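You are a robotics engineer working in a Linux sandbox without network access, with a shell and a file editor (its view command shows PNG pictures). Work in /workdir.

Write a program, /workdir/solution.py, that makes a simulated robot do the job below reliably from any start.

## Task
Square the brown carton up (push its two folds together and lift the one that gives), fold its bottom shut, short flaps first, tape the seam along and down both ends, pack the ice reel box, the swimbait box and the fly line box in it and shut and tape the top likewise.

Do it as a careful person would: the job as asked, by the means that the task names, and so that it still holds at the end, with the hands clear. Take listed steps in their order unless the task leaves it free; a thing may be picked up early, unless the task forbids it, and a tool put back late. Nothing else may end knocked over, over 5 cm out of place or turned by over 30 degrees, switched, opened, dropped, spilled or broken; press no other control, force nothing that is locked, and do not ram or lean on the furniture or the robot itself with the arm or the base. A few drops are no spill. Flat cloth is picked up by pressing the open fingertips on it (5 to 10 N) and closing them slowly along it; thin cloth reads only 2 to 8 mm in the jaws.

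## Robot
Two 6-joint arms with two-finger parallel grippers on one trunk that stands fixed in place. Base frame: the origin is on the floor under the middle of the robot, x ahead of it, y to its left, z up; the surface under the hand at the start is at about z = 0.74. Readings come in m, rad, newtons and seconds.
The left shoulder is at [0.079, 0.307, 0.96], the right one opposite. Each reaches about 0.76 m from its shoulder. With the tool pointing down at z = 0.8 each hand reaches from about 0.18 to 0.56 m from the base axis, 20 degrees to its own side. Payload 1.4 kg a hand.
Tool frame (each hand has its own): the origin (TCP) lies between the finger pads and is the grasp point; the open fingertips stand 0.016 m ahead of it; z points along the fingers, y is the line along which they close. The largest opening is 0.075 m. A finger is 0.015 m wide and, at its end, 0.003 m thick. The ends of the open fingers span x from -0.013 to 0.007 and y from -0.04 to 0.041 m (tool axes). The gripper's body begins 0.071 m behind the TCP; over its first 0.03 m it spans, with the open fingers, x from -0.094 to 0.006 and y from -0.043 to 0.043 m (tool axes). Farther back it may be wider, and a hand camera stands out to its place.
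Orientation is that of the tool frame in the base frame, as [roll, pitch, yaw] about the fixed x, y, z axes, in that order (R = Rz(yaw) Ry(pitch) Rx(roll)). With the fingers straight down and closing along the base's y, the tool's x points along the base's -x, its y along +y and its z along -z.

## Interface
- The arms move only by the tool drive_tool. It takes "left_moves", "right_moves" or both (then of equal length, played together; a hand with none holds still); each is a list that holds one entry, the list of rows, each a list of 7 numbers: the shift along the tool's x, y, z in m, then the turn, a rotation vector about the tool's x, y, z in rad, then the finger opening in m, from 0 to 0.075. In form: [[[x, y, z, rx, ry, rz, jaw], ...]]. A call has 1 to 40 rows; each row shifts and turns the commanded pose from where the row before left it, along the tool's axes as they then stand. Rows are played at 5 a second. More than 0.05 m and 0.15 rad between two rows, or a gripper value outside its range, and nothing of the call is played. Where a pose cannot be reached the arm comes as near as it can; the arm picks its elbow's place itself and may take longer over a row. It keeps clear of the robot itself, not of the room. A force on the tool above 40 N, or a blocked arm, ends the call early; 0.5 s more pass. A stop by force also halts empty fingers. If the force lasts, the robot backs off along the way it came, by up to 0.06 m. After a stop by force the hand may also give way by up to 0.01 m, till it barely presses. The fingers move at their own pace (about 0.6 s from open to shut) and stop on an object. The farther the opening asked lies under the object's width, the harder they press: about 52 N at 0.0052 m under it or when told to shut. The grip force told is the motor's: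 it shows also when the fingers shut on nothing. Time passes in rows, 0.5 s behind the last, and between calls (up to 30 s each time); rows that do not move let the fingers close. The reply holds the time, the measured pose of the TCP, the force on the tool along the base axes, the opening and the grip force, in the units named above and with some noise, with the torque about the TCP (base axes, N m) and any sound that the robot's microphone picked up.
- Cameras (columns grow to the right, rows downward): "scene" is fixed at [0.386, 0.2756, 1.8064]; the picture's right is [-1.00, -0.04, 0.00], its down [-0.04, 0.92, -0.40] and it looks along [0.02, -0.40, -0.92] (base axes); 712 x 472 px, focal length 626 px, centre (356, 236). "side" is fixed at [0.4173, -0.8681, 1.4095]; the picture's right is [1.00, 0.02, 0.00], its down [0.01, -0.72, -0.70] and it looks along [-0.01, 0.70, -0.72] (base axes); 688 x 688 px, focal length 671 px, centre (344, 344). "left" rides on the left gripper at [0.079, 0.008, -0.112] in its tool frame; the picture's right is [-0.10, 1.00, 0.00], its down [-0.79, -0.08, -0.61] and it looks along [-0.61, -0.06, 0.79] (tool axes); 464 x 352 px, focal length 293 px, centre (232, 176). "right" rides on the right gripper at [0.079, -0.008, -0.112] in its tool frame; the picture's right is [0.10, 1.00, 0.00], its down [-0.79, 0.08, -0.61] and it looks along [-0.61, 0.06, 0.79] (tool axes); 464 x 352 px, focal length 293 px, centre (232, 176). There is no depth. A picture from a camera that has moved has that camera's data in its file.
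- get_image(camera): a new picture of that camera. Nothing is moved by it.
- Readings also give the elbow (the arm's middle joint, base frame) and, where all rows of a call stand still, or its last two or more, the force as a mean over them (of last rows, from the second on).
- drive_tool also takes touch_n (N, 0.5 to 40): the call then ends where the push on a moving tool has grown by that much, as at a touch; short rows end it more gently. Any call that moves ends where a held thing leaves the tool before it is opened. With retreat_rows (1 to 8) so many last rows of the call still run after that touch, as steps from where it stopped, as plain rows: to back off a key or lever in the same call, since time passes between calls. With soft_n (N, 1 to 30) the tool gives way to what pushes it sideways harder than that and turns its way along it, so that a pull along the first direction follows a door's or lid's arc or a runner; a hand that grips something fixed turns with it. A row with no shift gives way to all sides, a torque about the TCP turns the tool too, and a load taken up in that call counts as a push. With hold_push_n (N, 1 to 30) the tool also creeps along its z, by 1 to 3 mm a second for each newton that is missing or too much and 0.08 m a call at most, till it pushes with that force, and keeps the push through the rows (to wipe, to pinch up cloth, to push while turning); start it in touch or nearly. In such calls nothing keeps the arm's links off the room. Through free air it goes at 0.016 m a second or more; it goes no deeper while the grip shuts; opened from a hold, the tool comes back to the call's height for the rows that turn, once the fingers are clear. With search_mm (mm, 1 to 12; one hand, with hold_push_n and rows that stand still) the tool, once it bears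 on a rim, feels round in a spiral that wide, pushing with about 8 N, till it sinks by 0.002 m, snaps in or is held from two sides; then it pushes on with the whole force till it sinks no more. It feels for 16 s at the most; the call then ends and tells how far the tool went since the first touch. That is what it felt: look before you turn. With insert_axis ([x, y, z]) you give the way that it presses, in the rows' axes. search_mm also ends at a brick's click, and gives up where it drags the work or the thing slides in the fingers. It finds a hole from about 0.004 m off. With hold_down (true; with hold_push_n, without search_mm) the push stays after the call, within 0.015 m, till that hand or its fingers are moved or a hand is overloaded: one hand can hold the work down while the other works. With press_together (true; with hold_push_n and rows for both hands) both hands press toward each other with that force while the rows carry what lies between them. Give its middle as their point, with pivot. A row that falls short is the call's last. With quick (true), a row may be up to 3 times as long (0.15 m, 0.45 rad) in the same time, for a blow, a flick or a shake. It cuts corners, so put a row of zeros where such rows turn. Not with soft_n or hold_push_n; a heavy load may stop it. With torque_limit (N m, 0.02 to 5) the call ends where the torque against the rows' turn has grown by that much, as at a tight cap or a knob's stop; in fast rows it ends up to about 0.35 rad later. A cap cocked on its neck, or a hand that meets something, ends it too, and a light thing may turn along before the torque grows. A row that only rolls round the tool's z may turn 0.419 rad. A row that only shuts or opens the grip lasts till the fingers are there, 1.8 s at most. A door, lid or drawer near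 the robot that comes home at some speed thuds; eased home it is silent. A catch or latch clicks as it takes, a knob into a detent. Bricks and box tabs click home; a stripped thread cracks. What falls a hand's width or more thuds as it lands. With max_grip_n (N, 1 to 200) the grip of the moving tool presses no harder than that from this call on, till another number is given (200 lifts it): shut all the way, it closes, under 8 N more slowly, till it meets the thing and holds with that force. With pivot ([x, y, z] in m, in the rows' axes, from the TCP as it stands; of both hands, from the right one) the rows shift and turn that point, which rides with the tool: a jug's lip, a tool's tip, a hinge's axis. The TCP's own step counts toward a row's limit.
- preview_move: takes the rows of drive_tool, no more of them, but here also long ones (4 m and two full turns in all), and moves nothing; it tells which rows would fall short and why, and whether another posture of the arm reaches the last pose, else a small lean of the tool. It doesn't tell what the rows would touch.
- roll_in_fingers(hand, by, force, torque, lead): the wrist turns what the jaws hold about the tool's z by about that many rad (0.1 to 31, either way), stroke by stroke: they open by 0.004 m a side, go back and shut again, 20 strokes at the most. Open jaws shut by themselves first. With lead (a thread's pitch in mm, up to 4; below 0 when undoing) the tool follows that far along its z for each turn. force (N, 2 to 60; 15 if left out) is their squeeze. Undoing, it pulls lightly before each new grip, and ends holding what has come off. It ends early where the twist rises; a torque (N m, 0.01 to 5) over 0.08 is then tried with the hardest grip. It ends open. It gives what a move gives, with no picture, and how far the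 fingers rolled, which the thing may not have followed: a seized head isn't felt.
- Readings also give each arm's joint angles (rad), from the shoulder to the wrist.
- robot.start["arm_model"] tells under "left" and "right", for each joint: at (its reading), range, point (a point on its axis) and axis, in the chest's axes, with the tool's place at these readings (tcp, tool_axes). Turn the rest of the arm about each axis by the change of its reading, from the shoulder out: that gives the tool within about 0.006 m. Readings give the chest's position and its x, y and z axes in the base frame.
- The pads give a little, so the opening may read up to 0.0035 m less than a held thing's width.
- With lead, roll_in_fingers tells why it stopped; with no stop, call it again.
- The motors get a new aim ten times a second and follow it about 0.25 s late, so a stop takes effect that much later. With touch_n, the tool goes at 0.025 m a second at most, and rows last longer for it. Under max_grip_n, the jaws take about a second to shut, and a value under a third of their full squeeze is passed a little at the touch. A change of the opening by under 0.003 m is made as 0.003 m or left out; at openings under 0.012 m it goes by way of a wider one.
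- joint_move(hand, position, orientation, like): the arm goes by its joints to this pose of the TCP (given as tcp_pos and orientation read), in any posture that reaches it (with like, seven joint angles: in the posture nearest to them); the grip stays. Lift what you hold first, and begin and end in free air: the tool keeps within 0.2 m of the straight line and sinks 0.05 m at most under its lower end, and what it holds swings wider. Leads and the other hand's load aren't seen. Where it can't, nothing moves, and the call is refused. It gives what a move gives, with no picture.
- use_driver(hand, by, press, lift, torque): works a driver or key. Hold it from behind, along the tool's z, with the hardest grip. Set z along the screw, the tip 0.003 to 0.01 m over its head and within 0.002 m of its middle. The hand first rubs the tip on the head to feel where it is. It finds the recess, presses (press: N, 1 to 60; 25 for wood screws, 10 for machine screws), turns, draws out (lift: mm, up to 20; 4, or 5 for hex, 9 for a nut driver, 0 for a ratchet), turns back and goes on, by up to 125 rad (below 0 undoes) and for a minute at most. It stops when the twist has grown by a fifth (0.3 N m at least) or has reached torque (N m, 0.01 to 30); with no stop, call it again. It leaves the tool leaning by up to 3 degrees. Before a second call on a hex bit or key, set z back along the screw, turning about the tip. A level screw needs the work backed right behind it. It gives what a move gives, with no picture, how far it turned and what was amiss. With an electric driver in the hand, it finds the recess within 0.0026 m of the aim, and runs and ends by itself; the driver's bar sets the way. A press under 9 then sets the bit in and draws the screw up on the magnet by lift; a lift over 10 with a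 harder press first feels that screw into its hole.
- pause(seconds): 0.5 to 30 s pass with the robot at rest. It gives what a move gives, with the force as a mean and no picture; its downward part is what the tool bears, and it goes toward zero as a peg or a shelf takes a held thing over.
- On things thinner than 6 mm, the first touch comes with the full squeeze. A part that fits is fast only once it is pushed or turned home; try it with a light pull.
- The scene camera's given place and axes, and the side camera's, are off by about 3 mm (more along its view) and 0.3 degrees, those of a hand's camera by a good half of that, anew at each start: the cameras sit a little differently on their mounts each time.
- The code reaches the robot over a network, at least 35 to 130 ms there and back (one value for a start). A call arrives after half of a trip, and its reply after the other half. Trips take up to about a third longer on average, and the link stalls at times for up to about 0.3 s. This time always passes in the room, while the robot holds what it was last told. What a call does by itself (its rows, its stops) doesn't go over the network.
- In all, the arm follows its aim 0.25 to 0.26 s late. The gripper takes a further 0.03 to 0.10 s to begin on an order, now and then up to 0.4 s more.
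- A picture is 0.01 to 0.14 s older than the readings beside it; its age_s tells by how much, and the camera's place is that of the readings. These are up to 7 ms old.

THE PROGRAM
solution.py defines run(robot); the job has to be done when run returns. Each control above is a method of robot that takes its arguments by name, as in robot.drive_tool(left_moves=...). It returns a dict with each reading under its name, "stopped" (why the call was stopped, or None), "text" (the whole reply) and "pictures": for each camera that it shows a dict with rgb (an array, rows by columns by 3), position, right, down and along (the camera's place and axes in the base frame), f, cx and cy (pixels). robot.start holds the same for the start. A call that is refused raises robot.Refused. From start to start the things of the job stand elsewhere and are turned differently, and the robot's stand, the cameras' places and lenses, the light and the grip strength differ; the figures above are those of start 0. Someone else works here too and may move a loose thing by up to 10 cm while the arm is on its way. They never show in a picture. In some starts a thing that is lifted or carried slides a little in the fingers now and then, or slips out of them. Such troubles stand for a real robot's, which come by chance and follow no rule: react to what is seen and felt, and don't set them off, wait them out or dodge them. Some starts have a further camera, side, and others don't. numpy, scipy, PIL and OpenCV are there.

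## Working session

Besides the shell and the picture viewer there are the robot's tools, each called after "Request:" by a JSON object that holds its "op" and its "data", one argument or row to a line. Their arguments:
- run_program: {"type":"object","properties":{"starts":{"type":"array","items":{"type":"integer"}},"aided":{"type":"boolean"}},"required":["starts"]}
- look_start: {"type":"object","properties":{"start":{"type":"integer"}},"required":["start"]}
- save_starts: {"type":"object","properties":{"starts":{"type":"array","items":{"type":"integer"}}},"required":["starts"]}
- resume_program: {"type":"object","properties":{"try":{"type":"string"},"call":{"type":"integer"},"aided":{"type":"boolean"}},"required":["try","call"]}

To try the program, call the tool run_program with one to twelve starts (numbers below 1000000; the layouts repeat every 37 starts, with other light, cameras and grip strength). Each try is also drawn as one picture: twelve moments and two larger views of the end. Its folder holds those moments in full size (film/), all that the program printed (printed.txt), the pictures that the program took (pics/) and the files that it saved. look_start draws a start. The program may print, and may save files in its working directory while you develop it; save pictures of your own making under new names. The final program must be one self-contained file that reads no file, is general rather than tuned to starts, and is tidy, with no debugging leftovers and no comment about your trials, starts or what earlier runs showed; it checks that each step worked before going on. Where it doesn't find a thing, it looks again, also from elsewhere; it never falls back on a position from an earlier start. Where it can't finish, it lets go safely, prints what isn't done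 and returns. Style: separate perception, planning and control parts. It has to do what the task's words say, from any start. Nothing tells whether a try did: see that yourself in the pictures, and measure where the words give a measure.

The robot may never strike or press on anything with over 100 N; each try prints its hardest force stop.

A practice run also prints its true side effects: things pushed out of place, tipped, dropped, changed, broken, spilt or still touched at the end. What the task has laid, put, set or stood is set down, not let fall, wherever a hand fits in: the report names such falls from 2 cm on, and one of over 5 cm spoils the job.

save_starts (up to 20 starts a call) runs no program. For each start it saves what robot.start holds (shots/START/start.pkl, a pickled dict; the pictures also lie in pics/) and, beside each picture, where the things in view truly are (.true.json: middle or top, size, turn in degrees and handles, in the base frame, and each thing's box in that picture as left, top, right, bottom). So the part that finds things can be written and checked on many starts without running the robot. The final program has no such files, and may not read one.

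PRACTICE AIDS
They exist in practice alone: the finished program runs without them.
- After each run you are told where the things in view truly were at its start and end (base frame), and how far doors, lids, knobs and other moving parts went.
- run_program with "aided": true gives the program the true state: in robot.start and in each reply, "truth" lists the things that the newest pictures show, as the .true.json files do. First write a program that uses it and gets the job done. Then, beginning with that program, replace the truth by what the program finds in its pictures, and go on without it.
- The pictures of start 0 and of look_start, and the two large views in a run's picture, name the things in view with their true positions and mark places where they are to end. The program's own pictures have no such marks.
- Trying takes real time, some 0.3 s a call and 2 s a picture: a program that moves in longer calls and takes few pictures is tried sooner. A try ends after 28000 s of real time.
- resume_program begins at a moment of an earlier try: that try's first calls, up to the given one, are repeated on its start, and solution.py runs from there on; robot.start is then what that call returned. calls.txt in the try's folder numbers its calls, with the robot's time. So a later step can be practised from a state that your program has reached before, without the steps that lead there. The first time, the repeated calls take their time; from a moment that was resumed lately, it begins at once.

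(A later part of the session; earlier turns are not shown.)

```bash
cd /workdir; for s in 1 2 3 4 13 19; do echo == $s; grep -B1 "LOAD" runs/080_start$s/log.txt | grep -v '^--' | sed -E 's/ +/ /g' | cut -c1-170; done; cat src/32_*
```

```text
== 1
[297 520s] fit tape gun 82 120 0.68
[297 520s] LOAD tape gun [-0.047 -0.017 -0.01 ] [ 0.343 0. -0.939] err[ 4. -2.8 2.2] handle[ 6.5 -3.5 2.4] 
[420 728s] fit ice reel box 107 119 0.90
[420 728s] LOAD ice reel box [-0.006 -0. 0.011] [-0.081 -0. -0.997] err[ 0.2 1.2 -1.5] 
[441 756s] fit fly line box 104 108 0.96
[441 756s] LOAD fly line box [-0.008 -0. 0.011] [-0.087 -0. -0.996] err[ 0. -0.1 -3.1] 
[463 786s] fit swimbait box 62 67 0.93
[463 786s] LOAD swimbait box [0.038 0. 0.008] [ 0.101 0. -0.995] err[-1. 0.4 -0.8] 
[615 1064s] fit tape gun 130 154 0.84
[615 1064s] LOAD tape gun [-0.048 -0.017 -0.008] [ 0.344 -0.001 -0.939] err[ 4.3 -1.9 2.7] handle[ 6.6 -2.1 1.8] 
[684 1177s] fit tape gun 90 110 0.82
[684 1177s] LOAD tape gun [-0.047 -0.017 -0.008] [ 0.357 -0. -0.934] err[ 3.5 -1.7 0.4] handle[ 5.6 -2.2 2.2] 
[752 1290s] fit tape gun 85 98 0.87
[752 1290s] LOAD tape gun [-0.046 -0.017 -0.007] [ 0.348 -0. -0.937] err[ 3. -2.3 0.1] handle[ 5.3 -2.7 2.1] 
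[820 1407s] fit tape gun 88 109 0.81
[820 1407s] LOAD tape gun [-0.045 -0.017 -0.008] [ 0.36 -0. -0.933] err[ 2.8 -1.8 0.8] handle[ 5.9 -2.2 1.7] 
[888 1517s] fit tape gun 88 101 0.87
[888 1517s] LOAD tape gun [-0.046 -0.017 -0.007] [ 0.353 0. -0.936] err[ 3. -1.7 2.2] handle[ 6.2 -1.7 3.1] 
== 2
== 3
[249 438s] fit tape gun 106 158 0.67
[249 438s] LOAD tape gun [-0.047 -0.018 -0.008] [ 0.322 0. -0.947] err[ 1.3 -3.7 2.3] handle[ 3.8 -3.5 1.2] 
[390 670s] fit ice reel box 83 86 0.97
[390 670s] LOAD ice reel box [-0.007 0. 0.016] [-0.089 -0. -0.996] err[ 0.3 -0.3 -2.9] 
[458 770s] fit ice reel box 76 80 0.95
[458 770s] LOAD ice reel box [0.007 0. 0.018] [-0.181 -0. -0.984] err[ 0.5 0.8 -1.8] 
[520 855s] fit fly line box 97 101 0.96
[520 855s] LOAD fly line box [0.008 0. 0.014] [-0.26 -0. -0.966] err[-0.1 -0.7 -2.7] 
[562 913s] fit fly line box 95 98 0.97
[562 913s] LOAD fly line box [0.01 0. 0.013] [-0.253 -0. -0.968] err[ 0.5 0.2 -3.2] 
[603 970s] fit fly line box 94 99 0.95
[603 970s] LOAD fly line box [0.009 0. 0.015] [-0.166 0. -0.986] err[ 0.5 -0.5 -3.2] 
[645 1030s] fit fly line box 97 101 0.96
[645 1030s] LOAD fly line box [0.006 0. 0.013] [-0.259 -0.001 -0.966] err[ 0.1 -0. -2.9] 
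== 4
[316 550s] fit tape gun 102 122 0.84
[316 550s] LOAD tape gun [-0.043 -0.017 -0.009] [ 0.361 -0. -0.932] err[ 2.1 -0.9 -3.6] handle[ 4.6 -1.1 -1.6] 
[463 801s] fit ice reel box 84 90 0.93
[463 801s] LOAD ice reel box [ 0.002 -0.001 0.015] [-0.02 -0. -1. ] err[-0.6 -0.9 -1.2] 
[485 830s] fit fly line box 81 90 0.90
[485 830s] LOAD fly line box [-0.003 0. 0.012] [ 0.092 -0. -0.996] err[ 1.4 0.4 -0.8] 
[507 861s] fit swimbait box 47 66 0.71
[507 861s] LOAD swimbait box [ 0.043 -0. 0.008] [ 0.019 0. -1. ] err[-0.2 -1.1 -1. ] 
== 13
[285 523s] fit tape gun 109 147 0.74
[285 523s] LOAD tape gun [-0.045 -0.018 -0.005] [-0.001 0.001 -1. ] err[ 1.8 -1.3 -0.8] handle[ 5. -1.9 -1.3] 
[350 639s] fit tape gun 47 126 0.37
[350 639s] LOAD tape gun [-0.045 -0.017 -0.003] [ 0.173 0. -0.985] err[ 2.4 -3.6 21. ] handle[ 3.6 -1.7 35. ] 
[386 700s] fit tape gun 97 129 0.75
[386 700s] LOAD tape gun [-0.046 -0.018 -0.004] [ 0.086 0.001 -0.996] err[ 2.2 -1.5 -0.8] handle[ 4.9 -1. -1.1] 
[541 956s] fit ice reel box 80 88 0.91
[541 956s] LOAD ice reel box [-0.005 -0. 0.021] [ 0.006 -0. -1. ] err[-3.3 0.4 -2.7] 
== 19
[232 429s] fit tape gun 115 160 0.72
[232 429s] LOAD tape gun [-0.045 -0.017 -0.005] [ 0.337 0. -0.941] err[ 2.7 -0.3 2.2] handle[ 5.3 -0.3 3.8] 
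[416 732s] fit ice reel box 91 105 0.87
[416 732s] LOAD ice reel box [ 0.006 -0. 0.015] [ 0.102 0.001 -0.995] err[-0.2 -0.1 -3.8] 
[451 780s] fit fly line box 116 117 0.99
[451 780s] LOAD fly line box [ 0.006 -0. 0.014] [ 0.11 -0. -0.994] err[-0.7 1. -2.9] 
[472 809s] fit swimbait box 59 83 0.71
[472 809s] LOAD swimbait box [0.038 0. 0.012] [ 0.116 0. -0.993] err[ 1.5 0.7 -2. ] 
[621 1088s] fit tape gun 148 181 0.82
[621 1088s] LOAD tape gun [-0.043 -0.017 -0.002] [ 0.311 -0. -0.95 ] err[ 3.3 -0.7 0.1] handle[ 5.7 -1.2 -2.2] 
[689 1201s] fit tape gun 124 151 0.82
[689 1201s] LOAD tape gun [-0.044 -0.017 -0.005] [ 0.341 -0. -0.94 ] err[1.7 0.5 2. ] handle[ 5.1 -0.7 3.3] 
[759 1313s] fit tape gun 127 156 0.81
[759 1313s] LOAD tape gun [-0.046 -0.017 -0.004] [ 0.341 0. -0.94 ] err[ 2.3 -0. 2.2] handle[ 4.7 -1. 4. ] 
[828 1423s] fit tape gun 124 147 0.84
[828 1423s] LOAD tape gun [-0.045 -0.018 -0.004] [ 0.337 0. -0.942] err[ 2.3 -0.9 2.8] handle[ 4.6 -0.3 4.7] 
[896 1532s] fit tape gun 126 157 0.80
[896 1532s] LOAD tape gun [-0.044 -0.017 -0.004] [ 0.339 -0. -0.941] err[2.1 0.3 2.2] handle[ 4.6 -0. 2.9] 
# ----------------------------------------------------------------------------------------------
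# Perception: calibration, and finding the things
# ----------------------------------------------------------------------------------------------

JOINT_DOUBT = vec(0.5, 1.0, 1.0, 2.0, 2.0, 3.0) * DEG
BASE_DOUBT, BASE_LEAN = vec(0.003, 0.003, 0.002, 0.3 * DEG, 0.45 * DEG, 0.1 * DEG), -0.7 * DEG * Y
MOUNT_DOUBT = vec(*[0.0018] * 3, *[0.2 * DEG] * 3)
FIXED_DOUBT = vec(0.003, 0.003, 0.006, *[0.3 * DEG] * 3)
PLACE_DOUBT = vec(0.03, 0.03, 0.3)
GRIP_DOUBT = vec(0.008, 0.001, 0.008, 0.5 * DEG, 8 * DEG, 0.5 * DEG)
NARROWING = (0.024, 0.012, 0.006, 0.003, 0.003)


def read_pose(reading, hand):
    return pose(reading[hand + "_tcp_pos"], Rotation.from_euler("xyz", reading[hand + "_orientation"]).as_matrix())


def nudged(frame, values):
    """A pose slid along the table and turned about its own place."""
    return shifted(turned(frame, values[2] * Z, frame[:3, 3]), (values[0], values[1], 0))


class Calibration:
    """What lies between the told poses of hands and cameras and the true ones.

    Each joint reads a little off. The readings are made good for the fingertips in front of the shoulder,
    which acts as a shift of the arm's base.
    """

    def __init__(self, start):
        self.cameras = list(start["pictures"])
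        self.mounts = {hand: inverse(read_pose(start, hand)) @ camera_frame(start["pictures"][hand]) for hand in HANDS}
        self.doubt = np.concatenate([JOINT_DOUBT, BASE_DOUBT] * 2
                                    + [MOUNT_DOUBT if camera in HANDS else FIXED_DOUBT for camera in self.cameras])
        self.take(np.zeros(len(self.doubt)))

    def take(self, values):
        self.values, self.offsets, self.bases = values, {}, {}
        for hand, (offsets, base) in zip(HANDS, values[:24].reshape(2, 2, 6)):
            home = pose(ARM_BASE[hand] + (0.31, 0, -0.1), rot(np.pi * Y))
            shift = base[:3] + (bent(hand, home, 0) - bent(hand, home, offsets))[:3, 3]
            self.offsets[hand], self.bases[hand] = offsets, shifted(turned(pose(), BASE_LEAN + base[3:], home[:3, 3]), shift)
            ARM_ERRORS[hand] = self.bases[hand], offsets + sag(hand, home)

    def bent(self, hand, tool, sense):
        return bent(hand, tool, sense * (self.offsets[hand] + sag(hand, tool))) @ inverse(bent(hand, tool, 0)) @ tool

    def true(self, hand, read):
        return self.bases[hand] @ self.bent(hand, read, 1)

    def read(self, hand, true):
        return self.bent(hand, inverse(self.bases[hand]) @ true, -1)

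    def camera(self, camera, given):
        if camera in HANDS:
            given = self.true(camera, given @ inverse(self.mounts[camera])) @ self.mounts[camera]
        error = self.values[24:].reshape(-1, 6)[self.cameras.index(camera)]
        return given @ pose(error[:3], rot(error[3:]))

    def fit(self, views, carton, hiding):
        """Fit all errors, and the carton's place, to its outline in many views."""
        start, count = carton.frame, len(self.values)
        spread = np.concatenate([self.doubt, PLACE_DOUBT / 3, np.full(2 * len(views), 0.001)])
        values = np.zeros(len(spread))

        def misses(trial):
            self.take(trial[:count])
            carton.frame = nudged(start, trial[count:count + 3])
            for view in views:
                view.frame = self.camera(view.camera, view.given)
            blocks = carton.blocks()
            return np.concatenate([line.misses(blocks) for line in lines])

        for within in (0.036, 0.03) + NARROWING:
            lines = [Outline(view, carton.blocks(), hiding).search("card", within) for view in views]
            drifts = block_diag(*[line.normals for line in lines])
            values = adjust(misses, 0.15 * np.concatenate([line.weights for line in lines]), values, spread, within / 3, drifts)
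            left_over = misses(values)
        return Fit(carton, *agreement(lines, left_over))


class Fit:
    """A thing as fitted to some views: how many points of its outline they show, and what share lie on edges."""

    def __init__(self, thing, hits, shown):
        self.thing, self.hits, self.shown, self.share = thing, hits, shown, hits / max(shown, 1)
        self.merit = hits * self.share


def best_fit(fits):
    return max(fits, key=lambda fit: fit.merit)


def at(thing, frame):
    twin = copy.copy(thing)
    twin.frame = frame
    return twin


def variants(thing, holder=None):
    """The thing as a function of the values that pictures can correct, and how far each may be off."""
    if holder is not None:
        seat = inverse(holder) @ thing.frame
        return lambda values: at(thing, holder @ pose(values[:3], rot(values[3:6])) @ seat), GRIP_DOUBT
    if not isinstance(thing, Carton) or thing.is_flat():
        return lambda values: at(thing, nudged(thing.frame, values)), PLACE_DOUBT

    unbent, braced = np.abs(thing.upper) < 12 * DEG, max(*thing.upper[:2], *thing.lower[:2]) > 80 * DEG
    lean, upper = thing.lean * (not braced), thing.upper * ~unbent

    def shape(values):
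        carton = thing.changed(lean=lean + values[3], upper=upper + values[4:])
        return at(carton, carton.resting(nudged(thing.frame, values)))

    loose = np.select([unbent, np.abs(upper - SHUT) < 12 * DEG], [2, 1], 8) if thing.stands() else np.ones(4)
    return shape, np.concatenate([PLACE_DOUBT, np.append(2 if braced else 5 if thing.stands() else 20, loose) * DEG])


def refined(views, thing, hiding, narrowing=NARROWING, holder=None):
    """Fit a thing to the views from nearby: on the table, or in the fingers of a tool at the holder's pose.

    No camera is known exactly, so each view may drift a little across its line of sight.
    """
    shape, own_spread = variants(thing, holder)
    count, spread = len(own_spread), np.append(own_spread, np.repeat([view.doubt for view in views], 2))
    values = np.zeros(len(spread))
    (colour, _), = thing.parts.items()

    def seen(trial):
        variant = shape(trial[:count])
        return moved(variant.frame, variant.parts[colour])

    def misses(trial):
        blocks = seen(trial)
        return np.concatenate([line.misses(blocks) for line in lines])

    for within in narrowing:
        blocks, screens = seen(values), moved(shape(values[:count]).frame, thing.screens)
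        lines = [Outline(view, blocks, hiding + screens).search(colour, within, drift)
                 for view, drift in zip(views, values[count:].reshape(-1, 2))]
        drifts = block_diag(*[line.normals for line in lines])
        values = adjust(misses, 0.15 * np.concatenate([line.weights for line in lines]), values, spread, within / 3, drifts)
    return Fit(shape(values[:count]), *agreement(lines, misses(values) + drifts @ values[count:]))


def board_edges(boards):
    """Points along the side edges and the far edge of boards, the direction that leaves the board there, and its normal."""
    across, along = np.linspace(-0.92, 0.92, 12), np.linspace(-0.3, 0.9, 5)
    points = np.vstack([X + across[:, None] * Y] + [along[:, None] * X + side * Y for side in (-1, 1)])
    outward = np.repeat([X, -Y, Y], [len(across), len(along), len(along)], axis=0)
    return (np.array([apply(board.frame, points * board.half) for board in boards]),
            np.array([outward @ board.frame[:3, :3].T for board in boards]),
            np.array([[board.frame[:3, 2]] for board in boards]))


def edge_evidence(view, points, outward, normals, hiding):
    """How plainly card ends at each of these points: from a little below zero to one; zero out of sight or edge-on."""
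    contrast = 0
    for offset in (0.003, 0.006):
        inside, outside = (view.project(points + sense * offset * outward) for sense in (-1, 1))
        shade = np.log(sample(view.light, inside) / sample(view.light, outside))
        card = sample(view.like("card"), inside)
        contrast += card * np.minimum(2.5 * np.abs(shade) + 1 - sample(view.like("card"), outside), 1) - 0.3 * (1 - card)
    seen = view.clear_to(points - 0.004 * outward, hiding) * view.clear_to(points + 0.006 * outward, ())
    return (contrast / 2 - 0.15) * seen * np.minimum(4 * np.abs(dot(unit(points - view.frame[:3, 3]), normals)), 1)


def with_flap_read(views, carton, index, hiding, trust=2.0):
    """The carton with an upper flap at the angle at which it explains most edges that nothing else explains.

    Trust is the evidence that it takes to move the flap far from its supposed angle.
    """
    angles = np.arange(-10, 121 if index in SHORTS else 91, 2) * DEG
    flaps = moved(carton.seat(index), [flap(SIDES[index], angle) for angle in angles])
    others = carton.without_flap(index)
    own, rest = board_edges(flaps), board_edges([board for board in others if board.half[0] < FLAP / 1.9])
    score = -trust * np.minimum(np.abs(angles - carton.upper[index]), 1)
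    for view in views:
        weight = 1 if view.camera in HANDS else 0.5
        score += weight * edge_evidence(view, *own, hiding + others).sum(axis=1)
        taken = np.maximum(edge_evidence(view, *rest, hiding + others), 0)
        score -= [weight * np.sum(taken * board.hides(view.frame[:3, 3], rest[0] - 0.004 * rest[1])) for board in flaps]
    return carton.folded([index], angles[np.argmax(ndimage.gaussian_filter1d(score, 1))])


def tape_contrasts(views, carton):
    """For spots along the seam and down both ends, how much the middle differs from the card on both sides of it."""
    tracks = [(np.linspace(-0.09, 0.09, 10)[:, None] * X + LID * Z, Z)]
    tracks += [(end * OUTSIDE[0] / 2 + vec(0.04, 0.03, 0.02)[:, None] * Z, end) for end in (X, -X)]
    across, contrasts = vec(-0.05, -0.044, -0.009, -0.005, 0.005, 0.009, 0.044, 0.05)[:, None] * Y, []
    for spots, face in tracks:
        points, seen = apply(carton.frame, spots[:, None] + across), []
        for view in views:
            looks = np.dstack([sample(view.chroma, view.project(points)), 0.5 * np.log(sample(view.light, view.project(points)))])
            clear = view.clear_to(points, ()) & (unit(view.frame[:3, 3] - points) @ carton.frame[:3, :3] @ face > 0.25)
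            sides = [np.where(clear[:, side].all(axis=1) & clear[:, 2:6].all(axis=1),
                              np.linalg.norm(np.median(looks[:, 2:6], axis=1) - looks[:, side].mean(axis=1), axis=1), np.nan)
                     for side in (slice(0, 2), slice(6, 8))]
            seen.append(np.fmin(*sides))
        contrasts.append(np.fmax.reduce(seen))
    return np.concatenate(contrasts)


def likeliest(views, thing, frames, inset, pitch, count=1):
    """Those of many poses at which the thing's edges lie best within its colour."""
    (colour, blocks), = thing.parts.items()
    points = np.vstack([block.rim(inset, pitch) for block in blocks])
    points = points[np.unique(np.rint(points / (0.7 * pitch)), axis=0, return_index=True)[1]]
    votes = [(view, view.free * np.minimum(2.5 * cv2.blur(view.like(colour), (3, 3)) - 1, 1)) for view in views]
    scores = np.concatenate([sum(view.lookup(vote, view.project(apply(part, points))).sum(axis=-1) for view, vote in votes)
                             for part in np.array_split(frames, len(frames) // 2000 + 1)])
    chosen = []
    for _ in range(count):
        chosen.append(frames[scores.argmax()])
        distance, angle = gap(frames, chosen[-1])
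        scores[(distance < 0.04) & (angle < 25 * DEG)] = -np.inf
    return chosen


def scattered(frame, spots, turns):
    """A pose moved to each spot on the table and turned by each angle."""
    spot, turn = grid(np.arange(len(spots)), turns)
    return upright(np.column_stack([spots[spot], np.full(len(spot), frame[2, 3])]), turn) @ pose(axes=frame[:3, :3])


def spots_in(xs, ys, pitch):
    return np.column_stack(grid(np.arange(*xs, pitch), np.arange(*ys, pitch)))


def spots_with(views, colour, height, count):
    """The spots above the table at which the views agree best on this colour."""
    spots = spots_in((0.1, 0.9), (-0.85, 0.6), 0.008)
    points = np.column_stack([spots, np.full(len(spots), height)])
    votes = sum(view.lookup(view.free * (cv2.blur(view.like(colour), (5, 5)) - 0.2), view.project(points))
                for view in views)
    best = np.argsort(-votes)[:count]
    return spots[best[votes[best] > 0.2]]


def guesses(views, thing, attitudes):
    """A few likely poses of a thing anywhere on the table, resting in one of these attitudes."""
    (colour, blocks), = thing.parts.items()
    found = []
    for axes in attitudes:
        frame = thing.resting(pose(axes=axes))
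        if colour == "card":
            frames = scattered(frame, spots_in((0.2, 0.66), (-0.5, 0.3), 0.015), np.arange(-90, 90, 6) * DEG)
            found += likeliest(views, thing, frames, 0.008, 0.06, count=3)
        elif colour == "paper":
            frames = scattered(frame, spots_in((0.45, 0.9), (-0.45, 0.2), 0.012), np.arange(-28, 29, 4) * DEG)
            found += likeliest(views, thing, frames, 0.007, 0.03, count=3)
        elif len(spots := spots_with(views, colour, TABLE + 0.03, 150)):
            frames = scattered(frame, spots, np.arange(0, 360, 10) * DEG)
            frames = shifted(frames, (frames[:, :3, 3] - apply(frames, blocks[0].frame[:3, 3])) * (1, 1, 0))
            found += likeliest(views, thing, frames, 0.004, 0.012, count=3)
    return [at(thing, frame) for frame in found]


def roll_evidence(views, gun):
    """How much of the place of the gun's roll has the colours of tape and hub."""
    points = apply(gun.frame, ROLL + 0.045 * swung(X, Y, np.arange(12) * np.pi / 6))
    return np.mean([sample(np.maximum(view.like("tape"), view.like("red")), view.project(points)) * view.clear_to(points, ())
                    for view in views])


def find(views, thing, attitudes, hiding):
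    """The best fit of a thing anywhere on the table."""
    fits = [refined(views, guess, hiding, NARROWING[thing.name in ITEMS:]) for guess in guesses(views, thing, attitudes)]
    for fit in fits if thing.name == GUN else ():
        fit.merit *= roll_evidence(views, fit.thing)
    return best_fit(fits or [Fit(thing, 0, 0)])


def resting_attitudes(thing):
    """The ways in which a thing may lie on the table."""
    if thing.name in ITEMS:
        return [np.eye(3), rot(SHUT * X), rot(SHUT * Y)]
    if thing.name == GUN:
        return [np.eye(3), rot(np.pi * X), *GUN_ON_EDGE]
    if thing.is_flat():
        return [thing.frame[:3, :3]]
    return [np.eye(3), rot(SHUT * X), rot(np.pi * X)]


def nearest_twin(thing, frame):
    """Of a thing's poses that look alike, the one that is turned least from this frame."""
    if thing.name == GUN or gap(thing.frame, frame)[1] < SHUT:
        return thing
    twin = at(thing, nudged(thing.frame, (0, 0, np.pi)))
    if thing.name == CARTON and not thing.is_flat():
        twin = thing.half_turned()
    return min(thing, twin, key=lambda other: gap(other.frame, frame)[1])


def right_way_round(views, carton):
    """The flat carton or its half turn, whichever has the slots of its upper layer on dark lines."""
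    def darkness(twin):
        along, end, across = grid(np.linspace(0.065, 0.115, 8), [-1, 1], np.linspace(-0.012, 0.012, 17))
        points = apply(twin.place(), np.column_stack([0.04 + across, end * along, np.full(len(end), 0.01)]))
        total = 0
        for view in views:
            light = sample(view.light, view.project(points)).reshape(-1, 17)
            seen = view.clear_to(points, ()).reshape(-1, 17).all(axis=1)
            total += np.sum(seen * (np.median(light, axis=1) - light.min(axis=1) - 0.2))
        return total

    return max(carton, at(carton, nudged(carton.frame, (0, 0, np.pi))), key=darkness)


def find_table(views):
    """The outline of the part of the table that the views show."""
    xs, ys = np.arange(0.0, 1.0, 0.01), np.arange(-1.0, 0.8, 0.01)
    points = np.column_stack(grid(xs, ys, [TABLE]))
    votes = sum(view.lookup(view.free * (view.like("table") - 0.3), view.project(points)) for view in views)
    patches, count = ndimage.label(ndimage.binary_opening(votes.reshape(len(xs), -1) > 0.2, iterations=2))
    sizes = np.bincount(patches.ravel(), minlength=2)[1:]
    table = np.isin(patches, 1 + np.flatnonzero(sizes > 0.15 * sizes.max())).ravel()
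    return ConvexHull(points[table, :2]).equations if count else None
```

```bash
cd /workdir; awk -F'[][ ]' '$2>=296 && $2<=392' runs/080_start13/log.txt | grep -vE "   fit |LOC" | sed -E 's/ +/ /g; s/w8[0-9] b.*t [0-9? -]+@/@/' | cut -c1-200 | head -70; grep PRINT runs/080_start13/log.txt
```

```text
[299 542s] ! ['heard: rip, rip']
[299 542s] roll_on:2856 | r[ 0.465 -0.287 1.091] e[ 15. -17. -0.] 9.4d F[ 3. -3. -5.] g22 H18:lw-6 H14:fbf-2 H14:lbf-3 held[-3. -5. -2.] roller[119. -5. 36.] true[125. -4. 39.] @0.426,-0.130,0.867 y13
[303 550s] ! ['heard: rip, rip, rip']
[303 550s] roll_on:2856 | r[ 0.39 -0.201 1.115] e[ 7. -4. 21.] 7.1d F[ 2. -1. 6.] g22 H19:bbf-4 H18:fbf-4 H18:lbf-0 held[-3. -5. -1.] roller[37. -3. 59.] true[42. -2. 63.] @0.426,-0.130,0.866 y135 t90
[304 553s] begin_strip:2877 | l[ 0.317 -0.132 1.003] e[1. 1. 1.] 0.8d F[ 0. 0. -1.] g30 @0.426,-0.130,0.866 y135 t90
[308 558s] begin_strip:2879>travel | l[0.266 0.444 0.961] e[-0. 3. 1.] 1.0d F[-0. -0. -0.] g30 
[309 566s] ! ['heard: rip, rip, rip, rip']
[310 568s] roll_on:2856 | r[0.185 0.008 1.051] e[ -1. -1. -11.] 2.0d F[ 1. 1. -4.] g22 held[ 1. -2. -1.] roller[-141. -0. 37.] true[-140. -1. 37.] w87? b 90 90 90 90 t 1? -0 2 1 @0.426,-0.130,0.866 y1
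[311 573s] end_strip:2884>travel | l[ 0.425 -0.149 0.972] e[-0. 6. 5.] 0.6d F[-1. 2. -0.] g30 
[312 574s] end_strip:2884>travel | l[ 0.426 -0.155 0.968] e[ 1. -0. 1.] 0.5d F[-2. 1. -1.] g30 
[316 578s] end_strip:2886 | l[ 0.424 -0.155 0.919] e[ 7. -24. 42.] 11.9d F[-2. 1. 15.] g30 f4:fbf-5 f1:lbf-5 @0.426,-0.130,0.866 y135 t90
[317 582s] ! ['heard: rip, rip']
[317 582s] roll_on:2856 | r[ 0.196 -0.007 0.995] e[-10. 13. -3.] 8.4d F[-4. 3. -3.] g22 H20:rw-15 held[-1. -1. -1.] | l[ 0.417 -0.155 0.919] e[ 11. -28. 44.] 14.2d F[ 0. 0. 15.] g30 f4:fbf-6 f1:lbf-0 
[318 587s] ! ['heard: snap']
[318 587s] end_strip:2888 | r[ 0.208 -0.021 1.039] e[ -2. -4. -18.] 2.7d F[ 1. -2. -4.] g22 held[ 1. -2. -1.] | l[ 0.422 -0.155 0.92 ] e[ 5. -24. 42.] 12.4d F[-0. 0. 14.] g30 f4:fbf-5 f1:lbf-1 roller[
[319 589s] end_strip:2889 | l[ 0.426 -0.158 0.964] e[ 1. -4. -3.] 0.6d F[-0. -0. -1.] g30 @0.425,-0.134,0.866 y137 t90
[320 593s] end_strip:2890>travel | l[0.27 0.439 0.956] e[ 3. -3. -4.] 0.8d F[ 1. -1. 0.] g30 
[321 594s] end_strip:2890>travel | l[0.267 0.44 0.96 ] e[ 0. -1. 0.] 0.1d F[0. 0. 1.] g30 
[323 606s] lay_gun:2798>travel | r[ 0.313 -0.581 0.794] e[-5. -3. -5.] 1.9d F[ 1. -1. -3.] g22 held[-0. 1. -2.] 
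[324 607s] lay_gun:2799 | r[ 0.314 -0.581 0.765] e[-5. -3. -3.] 1.9d F[ 0. -1. -3.] g22 H66:table+1 held[-0. 2. -3.] w87? b 90 90? 90? 90 t 1 -0? 2? 0 @0.425,-0.134,0.866 y137 t90
[325 608s] lay_gun:2801 | r[ 0.312 -0.582 0.762] e[ 0. -2. -2.] 0.3d F[ 1. 0. -3.] g22 f7:gun0-3 w87? b 90 90? 90? 90 t 1 -0? 2? 0 @0.425,-0.134,0.866 y137 t90
[326 609s] fingers right 54.7mm 0.1N
[327 610s] lay_gun:2804 | r[ 0.313 -0.58 0.821] e[ 1. -1. -4.] 0.2d F[-1. -1. -0.] g55 w87? b 90 90? 90 90 t 1 -0? 2? 0 @0.425,-0.134,0.866 y137 t90
[331 614s] inspect_tape:2471>travel | r[ 0.47 -0.346 1.006] e[ 0. -2. -2.] 0.5d F[-1. 1. -1.] g55 
[333 617s] inspect_tape:2471>travel | l[0.316 0.081 0.88 ] e[1. 2. 0.] 0.6d F[-1. -0. 0.] g30 
[337 621s] approach:2555>travel | r[ 0.311 -0.581 0.821] e[-2. -0. 0.] 0.5d F[0. 0. 0.] g55 
[341 624s] take_gun:2786 | r[ 0.311 -0.582 0.761] e[-1. -2. 0.] 0.5d F[ 0. -0. 0.] g55 @0.425,-0.134,0.866 y137 t90
[342 625s] fingers right 21.8mm 57.3N
[343 627s] take_gun:2794 | r[ 0.316 -0.582 0.792] e[-2. -2. -4.] 0.7d F[ 0. -0. -1.] g27 held[-6. 2. 31.] @0.425,-0.134,0.866 y137 t90
[344 635s] tape:2844>travel | r[ 0.502 -0.303 1.083] e[ -3. -1. -13.] 4.6d F[ 0. 0. -4.] g22 held[-6. -3. 33.] 
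[345 638s] inspect_load:2408>travel | l[ 0.443 -0.122 1.09 ] e[ 4. -2. -2.] 0.8d F[-0. 0. -0.] g30 
[346 639s] inspect_load:2408>travel | l[ 0.44 -0.119 1.092] e[ 1. 1. -0.] 0.4d F[ 2. -1. -0.] g30 
[350 639s] LOAD tape gun [-0.045 -0.017 -0.003] [ 0.173 0. -0.985] err[ 2.4 -3.6 21. ] handle[ 3.6 -1.7 35. ] 
[351 648s] lay_gun:2798>travel | r[ 0.314 -0.582 0.796] e[-5. -3. -5.] 2.3d F[ 1. -1. -4.] g22 held[-3. 0. 19.] 
[352 649s] lay_gun:2799 | r[ 0.326 -0.579 0.786] e[ 7. 0. 14.] 3.6d F[-8. -1. 28.] g22 held[-5. 3. 20.] @0.425,-0.134,0.866 y137 t90
[353 650s] lay_gun:2801 | r[ 0.325 -0.577 0.784] e[13. 3. 18.] 5.7d F[-8. -2. 29.] g22 f0:gun0-8 @0.425,-0.134,0.866 y137 t90
[354 652s] MOVED tape gun [0.362, -0.548, 0.773] 23.0 -> [0.36, -0.549, 0.769] 23.0 0
[354 652s] fingers right 54.7mm 0.1N
[355 654s] lay_gun:2804 | r[ 0.313 -0.581 0.822] e[ 1. -1. -4.] 0.5d F[-0. -1. -2.] g55 @0.425,-0.134,0.866 y137 t90
[359 658s] clear_hands:2535>travel | l[0.264 0.44 0.955] e[-3. -1. -5.] 0.7d F[1. 2. 1.] g30 
[360 659s] clear_hands:2535>travel | l[0.266 0.441 0.96 ] e[-0. 0. -0.] 0.2d F[-1. 0. -0.] g30 
[361 663s] clear_hands:2535>travel | r[ 0.266 -0.444 1.039] e[-1. -2. -1.] 0.5d F[ 0. -1. 0.] g55 
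[367 669s] inspect_flaps:2426>travel | r[ 0.395 -0.282 1.033] e[ 1. -0. 2.] 0.4d F[-2. 0. -2.] g55 
[369 673s] inspect_flaps:2426>travel | l[ 0.319 -0.028 0.993] e[ 4. -0. 1.] 0.3d F[-2. 1. -1.] g30 
[372 673s] FLAPS (0.369,-0.185,0.867,-43) err[-1.3 2.9 1. ] -0.2d lean-2.8 up[90. 90. 90. 90.] @0.425,-0.134,0.866 y137 t90
[372 673s] find fly line box 23 38 0.61 2
[373 682s] approach:2555>travel | r[ 0.323 -0.581 0.821] e[-0. 0. 0.] 0.7d F[-1. -0. 0.] g55 
[377 684s] take_gun:2786 | r[ 0.324 -0.58 0.761] e[-1. -0. -0.] 0.6d F[-0. -1. 0.] g55 @0.425,-0.134,0.866 y137 t90
[378 686s] fingers right 21.8mm 57.5N
[379 687s] take_gun:2794 | r[ 0.327 -0.581 0.788] e[-4. -2. -8.] 1.8d F[ 0. -1. -5.] g22 held[0. 1. 1.] @0.425,-0.134,0.866 y137 t90
[380 695s] tape:2844>travel | r[ 0.502 -0.301 1.083] e[ -3. -1. -13.] 4.5d F[ 0. 0. -4.] g22 held[-1. -3. 7.] roller[154. -1. 28.] true[157. 5. 29.] 
[381 699s] inspect_load:2408>travel | l[ 0.44 -0.119 1.087] e[ 1. 1. -5.] 1.0d F[-0. 0. -0.] g30 
[382 700s] inspect_load:2408>travel | l[ 0.44 -0.12 1.093] e[1. 0. 0.] 0.3d F[ 0. -0. 0.] g30 
[386 700s] LOAD tape gun [-0.046 -0.018 -0.004] [ 0.086 0.001 -0.996] err[ 2.2 -1.5 -0.8] handle[ 4.9 -1. -1.1] 
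[387 702s] tape:2846 | r[ 0.497 -0.302 1.048] e[ -5. 0. -10.] 3.6d F[-2. 1. -5.] g22 held[-2. -2. -2.] roller[155. -0. -9.] true[156. -3. -6.] @0.425,-0.134,0.866 y137 t90
[388 704s] approach:2555>travel | l[ 0.316 -0.14 1.002] e[-1. -4. 0.] 0.3d F[ 0. -1. -1.] g75 
[389 705s] approach:2555>travel | l[ 0.318 -0.134 1.003] e[2. 2. 0.] 0.5d F[-0. -2. 0.] g75 
PRINT trying again: the ice reel box is not where it was
PRINT trying again: the arms find no way to tape the seam
PRINT trying again: stopped in row 7 (left hand): the held thing left the tool; the commanded pose is now the measured one
PRINT FAILED 10 packing the fly line box KeyError('left') release:2226<set_down:2591<clear_hands:2534<recover:2538<achieve:2515<pack:2895
```

```bash
cd /workdir; grep -H TAPE runs/080_start*/log.txt | sed -E 's/ +/ /g' | cut -c1-200; awk -F'[][ ]' '$2>=286 && $2<=300' runs/080_start13/log.txt | grep -vE "   fit " | sed -E 's/ +/ /g' | cut -c1-330;  awk -F'[][ ]' '$2>=334 && $2<=337' runs/080_start13/log.txt| sed -E 's/ +/ /g' | cut -c1-230; cat dev/tapeview.py
```

```text
runs/080_start1/log.txt:[344 617s] TAPE [0.35 0.25 0.31 0.38 0.45 0.43 0.41 0.44 0.51 0.57 0.49 0.19 0.13 0.84 0.82 0.82]
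runs/080_start13/log.txt:[439 799s] TAPE [0.07 0.11 0.26 0.32 0.36 0.37 0.44 0.47 0.46 0.52 0.31 0.13 0.14 0.62 0.64 0.62]
runs/080_start19/log.txt:[279 528s] TAPE [0.17 0.15 0.24 0.28 0.32 0.37 0.36 0.38 0.37 0.33 0.11 0.13 0.14 nan 0.77 0.75]
runs/080_start3/log.txt:[299 538s] TAPE [0.68 0.67 0.71 0.69 0.72 0.7 0.71 0.73 0.75 0.75 0.29 0.26 0.24 0.65 0.64 0.64]
runs/080_start4/log.txt:[368 652s] TAPE [0.22 0.22 0.24 0.31 0.4 0.44 0.54 0.59 0.55 0.52 0.23 0.22 0.19 0.72 0.72 0.68]
[286 525s] tape:2846 | r[ 0.492 -0.31 1.046] e[ -1. -0. -10.] 4.4d F[ 0. 0. -2.] g22 held[-4. -1. 1.] roller[156. -1. -9.] true[155. 1. -5.] w87? b 89 90 48 46 t 1 -0 2 1 @0.427,-0.137,0.866 y133 t90
[287 527s] approach:2555>travel | l[ 0.317 -0.133 0.996] e[-0. -1. -6.] 1.0d F[ 0. -2. 1.] g75 
[288 528s] approach:2555>travel | l[ 0.317 -0.132 1.002] e[-0. 0. 0.] 0.3d F[ 0. 0. -2.] g75 
[291 528s] LOC brown carton (0.367,-0.184,0.867,-46) ['sc', 'si', 'le'] err[-2. 2.6 1. ] +0.7d lean-3.0 up[90. 90. 49. 50.] w87? b 89 90 48 46 t 1 -0 2 1 @0.427,-0.137,0.866 y133 t90
[292 530s] begin_strip:2867 | l[ 0.317 -0.131 0.976] e[0. 2. 3.] 0.3d F[-1. 0. 0.] g75 w87? b 89 90 48 46 t 1 -0 2 1 @0.427,-0.137,0.866 y133 t90
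[293 532s] begin_strip:2867 | l[ 0.317 -0.129 0.958] e[ 6. -7. 21.] 4.7d F[-0. 0. 2.] g60 f1:bbf-5 f1:fbf-2 w87? b 89 90 55 55 t 1 -0 2 1 @0.427,-0.137,0.866 y133 t90
[294 534s] begin_strip:2867 | l[ 0.313 -0.125 0.933] e[ 10. -16. 32.] 8.2d F[ 0. -1. 8.] g40 f1:bbf-6 f1:fbf-4 w87? b 90 90 81 81 t 1 -0 2 1 @0.427,-0.136,0.866 y133 t90
[295 536s] begin_strip:2867 | l[ 0.313 -0.124 0.915] e[ 28. -47. 66.] 18.7d F[ 0. 0. 19.] g30 f0:bbf-5 f0:fbf-5 f4:rbf-5 w87? b 90 90 90 90 t 1 -0 2 1 @0.427,-0.136,0.866 y133 t90
[299 542s] ! ['heard: rip, rip']
[299 542s] roll_on:2856 | r[ 0.465 -0.287 1.091] e[ 15. -17. -0.] 9.4d F[ 3. -3. -5.] g22 H18:lw-6 H14:fbf-2 H14:lbf-3 held[-3. -5. -2.] roller[119. -5. 36.] true[125. -4. 39.] w87 b 90 90 90 90 t 1? -0 2 1 @0.426,-0.130,0.867 y135 t90
[336 617s] fit brown carton 487 602 0.81
[336 617s] LOC brown carton (0.370,-0.186,0.867,-43) ['ri', 'le', 'sc', 'si'] err[0.1 1. 1. ] -0.5d lean-2.6 up[90. 90. 87. 90.] w87 b 90 90 90 90 t 1 -0 2 0? @0.425,-0.134,0.866 y137 t90
[337 621s] approach:2555>travel | r[ 0.311 -0.581 0.821] e[-2. -0. 0.] 0.5d F[0. 0. 0.] g55 
"""tapeview.py run... : rectified faces as inspect_tape saw them"""
import sys
__name__='lib';exec(open('/workdir/dev/fits.py').read())
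import re
def tape_records(run):
    calls=[int(l[1:].split()[0]) for l in open(run+'/log.txt') if 'inspect_tape' in l and '| l[' in l]
    R=records(run)
    return [next(r for r in R if r[0]>c and r[1]=='refined' and r[4].name==CARTON) for c in calls]
def unrolled(u,v):
    """u along the tape from the -x wall's foot to the +x wall's foot"""
    L=OUTSIDE[0]/2
    x=np.clip(u,-L,L);z=LID-np.maximum(np.abs(u)-L,0)
    n=np.where((np.abs(u)>L)[:,None],np.sign(u)[:,None]*X,Z)
    return np.column_stack([x,v,z]),n
def strips(r):
    views=views_of(r[3]);c=r[6];out=[]
    us,vs=np.arange(-.215,.215,.001),np.arange(-.075,.075,.001)
    u,v=grid(us,vs);p,n=unrolled(u,v);p=apply(c.frame,p);n=n@c.frame[:3,:3].T
    for w in views:
        ok=w.clear_to(p,())&(dot(unit(w.frame[:3,3]-p),n)>.1)
        im=(sample(w.rgb,w.project(p))*ok[:,None]).reshape(len(us),len(vs),3).transpose(1,0,2)[...,::-1]
        im=np.ascontiguousarray(np.uint8(im));cv2.putText(im,w.camera,(3,12),0,.4,(0,255,255));out.append(im)
    return np.hstack(out+[0*out[0]]*(4-len(out)))
if len(sys.argv)>1 and 'tapeview' in sys.argv[0]:
    cv2.imwrite('/workdir/v/a.jpg',np.vstack([strips(r) for run in sys.argv[1:] for r in tape_records(run)]))
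```

```bash
cd /workdir; cat dev/fits.py | head -40; cat src/30_*
```

```text
"""library: records(run_dir) -> list of (call, kind, truth, views, thing, args, result); views are rebuilt lazily with views_of"""
import sys,json,glob,pickle,os;sys.path[:0]=['/workdir','/workdir/dev']
exec(open('/workdir/dev/vis.py').read())
class Stub:
    def __init__(s,f):s.f=f
    def camera(s,c,g):return s.f
def sums(run):
    f=run+'/sums.pkl'
    if not os.path.exists(f): pickle.dump({int(cv2.imread(p).astype(np.int64).sum()):p for p in glob.glob(os.path.abspath(run)+'/pics/*.png')},open(f,'wb'))
    return pickle.load(open(f,'rb'))
def records(run):
    class U(pickle.Unpickler):
        def persistent_load(s,p): return (run,*p[1:]) if isinstance(p,tuple) else globals().get(p)
    out=[];h=open(run+'/fits.pkl','rb')
    while h.peek(1): out.append(U(h).load())
    return out
def views_of(recipes):
    V=[]
    for run,camera,frame,total,pic,arms in recipes:
        f=sums(run)[total];v=View(camera,{**pic,'rgb':cv2.imread(f)[...,::-1]},Stub(frame),[np.float64(a) for a in arms]);v.file=f;V.append(v)
    return V
def crop(view,im,centre,half,scale,w=300):
    c=(view.project(np.array(centre))+.5)*scale;h=half*view.focal/max(view.depth(np.array(centre)),.05)*scale;k=w/(2*h)
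    i=cv2.warpAffine(im,np.array([[k,0,-k*(c[0]-h)],[0,k,-k*(c[1]-h)]]),(w,w),flags=cv2.INTER_AREA);cv2.putText(i,os.path.basename(view.file)[:-4],(3,14),0,.45,(0,255,255));return i
def show(views,thing,hiding,half=None,cols=4,w=300,within=.003,out='/workdir/v/a.jpg'):
    (colour,parts),=thing.parts.items();blocks=moved(thing.frame,parts);ims=[];half=half or 1.2*np.linalg.norm(thing.corners(),axis=1).max()
    for v in views:
        o=Outline(v,blocks,hiding).search(colour,within)
        if len(o.pixels):
            k=max(2,int(w/(2*half*o.scale)));i=crop(v,draw(v,[o],scale=k),thing.frame[:3,3],half,k,w);h,n=agreement([o],o.misses(blocks));cv2.putText(i,f'{h}/{n}',(3,30),0,.45,(0,255,255));ims.append(i)
    sheet(ims[:16],cols,w,out)
if __name__=='__main__':
    run,call=sys.argv[1],int(sys.argv[2]);name=sys.argv[3] if len(sys.argv)>3 else ''
    r=[r for r in records(run) if r[0]==call and name in r[4].name][-1];hiding=r[5][0] if r[1]=='refined' else r[5][1]
    show(views_of(r[3]),r[6],hiding,w=int(sys.argv[4]) if len(sys.argv)>4 else 300)
# ----------------------------------------------------------------------------------------------
# Perception: pictures, colours and outlines
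# ----------------------------------------------------------------------------------------------

# A colour is a line of (log red/green, log blue/green) values from pale to deep, with a tolerance,
# and the least and the most brightness beside that of the table.
TABLE_COLOUR, TINT_IN_CARTON = vec(-0.06, 0.045), vec(0.18, -0.25)
COLOURS = {
    "card": ((0.28, -0.40), (0.40, -0.62), 0.12, (0.2, 9)),
    "tape": ((0.47, -0.85), (0.66, -1.50), 0.15, (0.2, 9)),
    "blue": ((-0.15, 0.34), (-0.70, 0.95), 0.15, (0.12, 9)),
    "green": ((-0.36, -0.42), (-1.20, -0.95), 0.24, (0.15, 9)),
    "yellow": ((0.20, -0.90), (0.32, -2.40), 0.19, (0.2, 9)),
    "red": ((0.75, -0.05), (1.80, -0.20), 0.28, (0.2, 9)),
    "paper": ((0.0, -0.02), (0.14, -0.2), 0.09, (1.1, 9)),
    "table": ((-0.05, 0.03), (-0.10, 0.10), 0.06, (0.6, 1.35)),
}
HAND_VIEW_DOUBT, FIXED_VIEW_DOUBT = 0.0018, 0.003
PRINTED = ("blue", "green", "yellow", "paper")
EDGES = [(a, b) for a, b in itertools.combinations(range(8), 2) if np.abs(CORNERS[a] - CORNERS[b]).sum() == 2]


def sample(image, pixels):
    flat = pixels.reshape(-1, 2)[:, ::-1].T
    planes = image.reshape(*image.shape[:2], -1)
    values = [ndimage.map_coordinates(planes[..., k], flat, order=1, mode="nearest") for k in range(planes.shape[2])]
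    return np.stack(values, axis=-1).reshape(pixels.shape[:-1] + image.shape[2:])


def camera_frame(picture):
    return pose(picture["position"], unit(np.array([picture[k] for k in ("right", "down", "along")])).T)


class View:
    """A picture with its camera's pose and a mask of the parts in which the robot is not in the way."""

    def __init__(self, camera, picture, calibration, arms):
        self.camera, self.given = camera, camera_frame(picture)
        self.frame = calibration.camera(camera, self.given)
        self.focal, self.centre = picture["f"], vec(picture["cx"], picture["cy"]) - 0.5
        self.rgb = np.asarray(picture["rgb"], np.float32)
        self.free = np.ones(self.rgb.shape[:2], np.uint8)
        for balls in arms:
            for limb in np.split(balls, LIMB_ENDS):
                self.hide(limb)
        smooth = cv2.GaussianBlur(self.rgb, (0, 0), 0.7) + 3
        self.chroma, self.light = np.log(smooth[..., [0, 2]] / smooth[..., 1:2]), smooth.mean(axis=-1)
        self.balance()
        self.likeness, self.doubt = {}, HAND_VIEW_DOUBT if camera in HANDS else FIXED_VIEW_DOUBT

    def hide(self, balls, margin=3):
        balls = balls[self.depth(balls[:, :3]) > 0.03]
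        if len(balls):
            radii = self.focal * balls[:, 3] / self.depth(balls[:, :3]) + margin
            ring = swung(X[:2], Y[:2], np.arange(12) * np.pi / 6)
            self.fill(self.free, self.project(balls[:, :3])[:, None] + radii[:, None, None] * ring, 0)

    def balance(self):
        """Take out the picture's colour cast and brightness, by the table's colour."""
        x, y = grid(np.arange(0.2, 0.8, 0.015), np.arange(-0.7, 0.5, 0.015))
        pixels = self.project(np.column_stack([x, y, np.full(len(x), TABLE)]))
        pixels = pixels[self.lookup(self.free, pixels) > 0]
        chroma, light = sample(self.chroma, pixels), sample(self.light, pixels)
        table = (np.linalg.norm(chroma - TABLE_COLOUR, axis=-1) < 0.13) & (light > 70) & (light < 200)
        if table.sum() > 40:
            self.chroma -= np.float32(np.median(chroma[table], axis=0) - TABLE_COLOUR)
        self.light /= np.median(light[table]) if table.sum() > 40 else 125

    def like(self, colour):
        """For each pixel, from 0 to 1, how well it matches the colour. Tape and print count as what they are on."""
        if colour not in self.likeness:
            pale, deep, tolerance, (dark, bright) = map(np.float32, COLOURS[colour])
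            share = np.clip(dot(self.chroma - pale, deep - pale) / dot(deep - pale, deep - pale), 0, 1)
            off = self.chroma - pale - share[..., None] * (deep - pale)
            likeness = ((self.light > dark) & (self.light < bright)) / (1 + (dot(off, off) / tolerance ** 2) ** 2)
            if colour == "card":
                likeness = np.maximum(likeness, self.like("tape"))
            if colour in PRINTED:
                likeness = cv2.morphologyEx(likeness, cv2.MORPH_CLOSE, cv2.getStructuringElement(cv2.MORPH_ELLIPSE, (9, 9)))
                likeness[ndimage.binary_fill_holes(likeness > 0.4) & (likeness <= 0.4)] = 0.8
            self.likeness[colour] = likeness
        return self.likeness[colour]

    def project(self, points, frame=None):
        local = apply(inverse(self.frame if frame is None else frame), points)
        return self.centre + self.focal * local[..., :2] / np.maximum(local[..., 2:], 0.01)

    def depth(self, points):
        return (points - self.frame[:3, 3]) @ self.frame[:3, 2]

    def clear_to(self, points, blocks):
        """Which points the camera has in sight, with neither the robot nor these blocks in the way."""
        seen = (self.lookup(self.free, self.project(points)) > 0) & (self.depth(points) > 0.03)
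        for block in blocks:
            seen &= ~block.hides(self.frame[:3, 3], points)
        return seen

    @staticmethod
    def lookup(image, pixels):
        column, row = np.moveaxis(np.rint(pixels).astype(int), -1, 0)
        within = (column >= 0) & (column < image.shape[1]) & (row >= 0) & (row < image.shape[0])
        return image[row * within, column * within] * within

    @staticmethod
    def fill(mask, pixels, value):
        hull = cv2.convexHull(np.int32(8 * np.clip(pixels, -3000, 3000)).reshape(-1, 2))
        cv2.fillConvexPoly(mask, hull, value, shift=3)

    def cover(self, blocks):
        """The pixels that these blocks would cover."""
        mask = np.zeros_like(self.free)
        for block in blocks:
            if self.depth(block.corners()).max() > 0.02:
                self.fill(mask, self.project(block.corners()), 1)
        return mask


class Outline:
    """Points on the silhouette of some blocks, as one view would show it, with their outward normals."""

    def __init__(self, view, blocks, hiding=(), pitch=6):
        self.view = view
        owners, points, normals = [np.zeros(0, int)], [np.zeros((0, 3))], [np.zeros((0, 2))]
        for index, block in enumerate(blocks):
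            facing = CORNERS * block.local(view.frame[:3, 3]) > block.half
            corners = view.project(block.corners())
            for a, b in EDGES:
                length = np.hypot(*(corners[b] - corners[a]))
                count = round(min(length, 600) / pitch)
                if count and facing[a][CORNERS[a] == CORNERS[b]].sum() == 1:
                    normal = (corners[b] - corners[a])[::-1] * (1, -1) / length
                    shares = (np.arange(count)[:, None] + 0.5) / count
                    owners.append(np.full(count, index))
                    points.append((CORNERS[a] + shares * (CORNERS[b] - CORNERS[a])) * block.half)
                    normals.append(np.tile(normal * np.sign(normal @ (corners[a] - corners.mean(axis=0))), (count, 1)))
        self.owners, self.points, self.normals = map(np.concatenate, (owners, points, normals))
        places = self.places(blocks)
        pixels, covered = view.project(places), view.cover(blocks)
        keep = view.clear_to(places, hiding)
        for out in (-3, 3):
            keep &= view.lookup(view.free, pixels + out * self.normals) > 0
        for out in (2, 4):
            keep &= view.lookup(covered, pixels + out * self.normals) == 0
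        self.owners, self.points, self.normals, self.pixels = (
            values[keep] for values in (self.owners, self.points, self.normals, pixels))
        self.scale = view.focal / max(view.depth(blocks[0].frame[:3, 3]), 0.1)
        self.edges, self.weights = self.pixels, np.zeros(len(self.pixels))

    def places(self, blocks):
        frames = np.array([block.frame for block in blocks])[self.owners]
        return dot(frames[:, :3, :3], self.points[:, None]) + frames[:, :3, 3]

    def search(self, colour, within, drift=(0, 0)):
        """Find along each normal where the colour ends, within some distance of the outline as shifted by a drift."""
        self.pixels = self.pixels + np.multiply(drift, self.scale)
        if len(self.pixels):
            reach = int(np.clip(within * self.scale, 3, 40))
            steps = np.arange(-reach - 3, reach + 4)
            lines = self.pixels[:, None] + steps[:, None] * self.normals[:, None]
            likeness = sample(self.view.like(colour), lines)
            free = ndimage.minimum_filter1d(self.view.lookup(self.view.free, lines), 7, axis=1)
            drops = (free * ndimage.correlate1d(likeness, vec(1, 1, 1, 0, -1, -1, -1) / 3, axis=1))[:, 3:-3]
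            best = np.argmax(drops * (1 - 0.3 * (steps[3:-3] / reach) ** 2), axis=1)
            self.weights = np.clip(2 * drops[np.arange(len(best)), best] - 0.5, 0, 1)
            self.edges = self.pixels + self.sharpened(self.sharpened(steps[3:-3][best]))[:, None] * self.normals
        return self

    def sharpened(self, offsets):
        across = offsets[:, None] + np.linspace(-2.5, 2.5, 11)
        rgb = sample(self.view.rgb, self.pixels[:, None] + across[..., None] * self.normals[:, None])
        contrast = unit(rgb[:, :2].mean(axis=1) - rgb[:, -2:].mean(axis=1) + 1e-3)
        contrast -= 0.8 * contrast.mean(axis=1, keepdims=True)
        falls = np.maximum(-np.diff(dot(rgb, contrast[:, None]), axis=1), 1e-3) ** 2
        return dot(falls, across[:, 1:] - 0.25) / falls.sum(axis=1)

    def misses(self, blocks, frame=None):
        """How far the points lie beyond their edges, as a length on the thing."""
        return dot(self.view.project(self.places(blocks), frame) - self.edges, self.normals) / self.scale


def adjust(misses, weights, values, spread, width, linear=None):
    """Robust Gauss-Newton steps toward small weighted misses, for values that are expected near zero.

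    The last values may act on the misses through a matrix instead.
    """
    base = misses(values)
    linear = np.zeros((len(base), 0)) if linear is None else linear
    count = len(values) - linear.shape[1]
    slopes = np.column_stack([(misses(values + 0.01 * step) - base) * 100 for step in np.diag(spread)[:count]]
                             + [linear * spread[count:]])
    base, change = base + linear @ values[count:], np.zeros(len(values))
    for scale in width * vec(3, 2, 1.5, 1, 1, 1):
        trust = weights / (1 + ((base + slopes @ change) / scale) ** 2) ** 2 / width ** 2
        normal = slopes.T @ (slopes * trust[:, None]) + np.eye(len(values))
        change = -np.linalg.solve(normal, slopes.T @ (trust * base) + values / spread)
    return values + change * spread


def agreement(outlines, misses, within=0.002):
    """How many points of the outlines lie on edges in the pictures, and how many there are."""
    hits = (np.concatenate([line.weights for line in outlines]) > 0.3) & (np.abs(misses) < within)
    return hits.sum(), len(hits)
```

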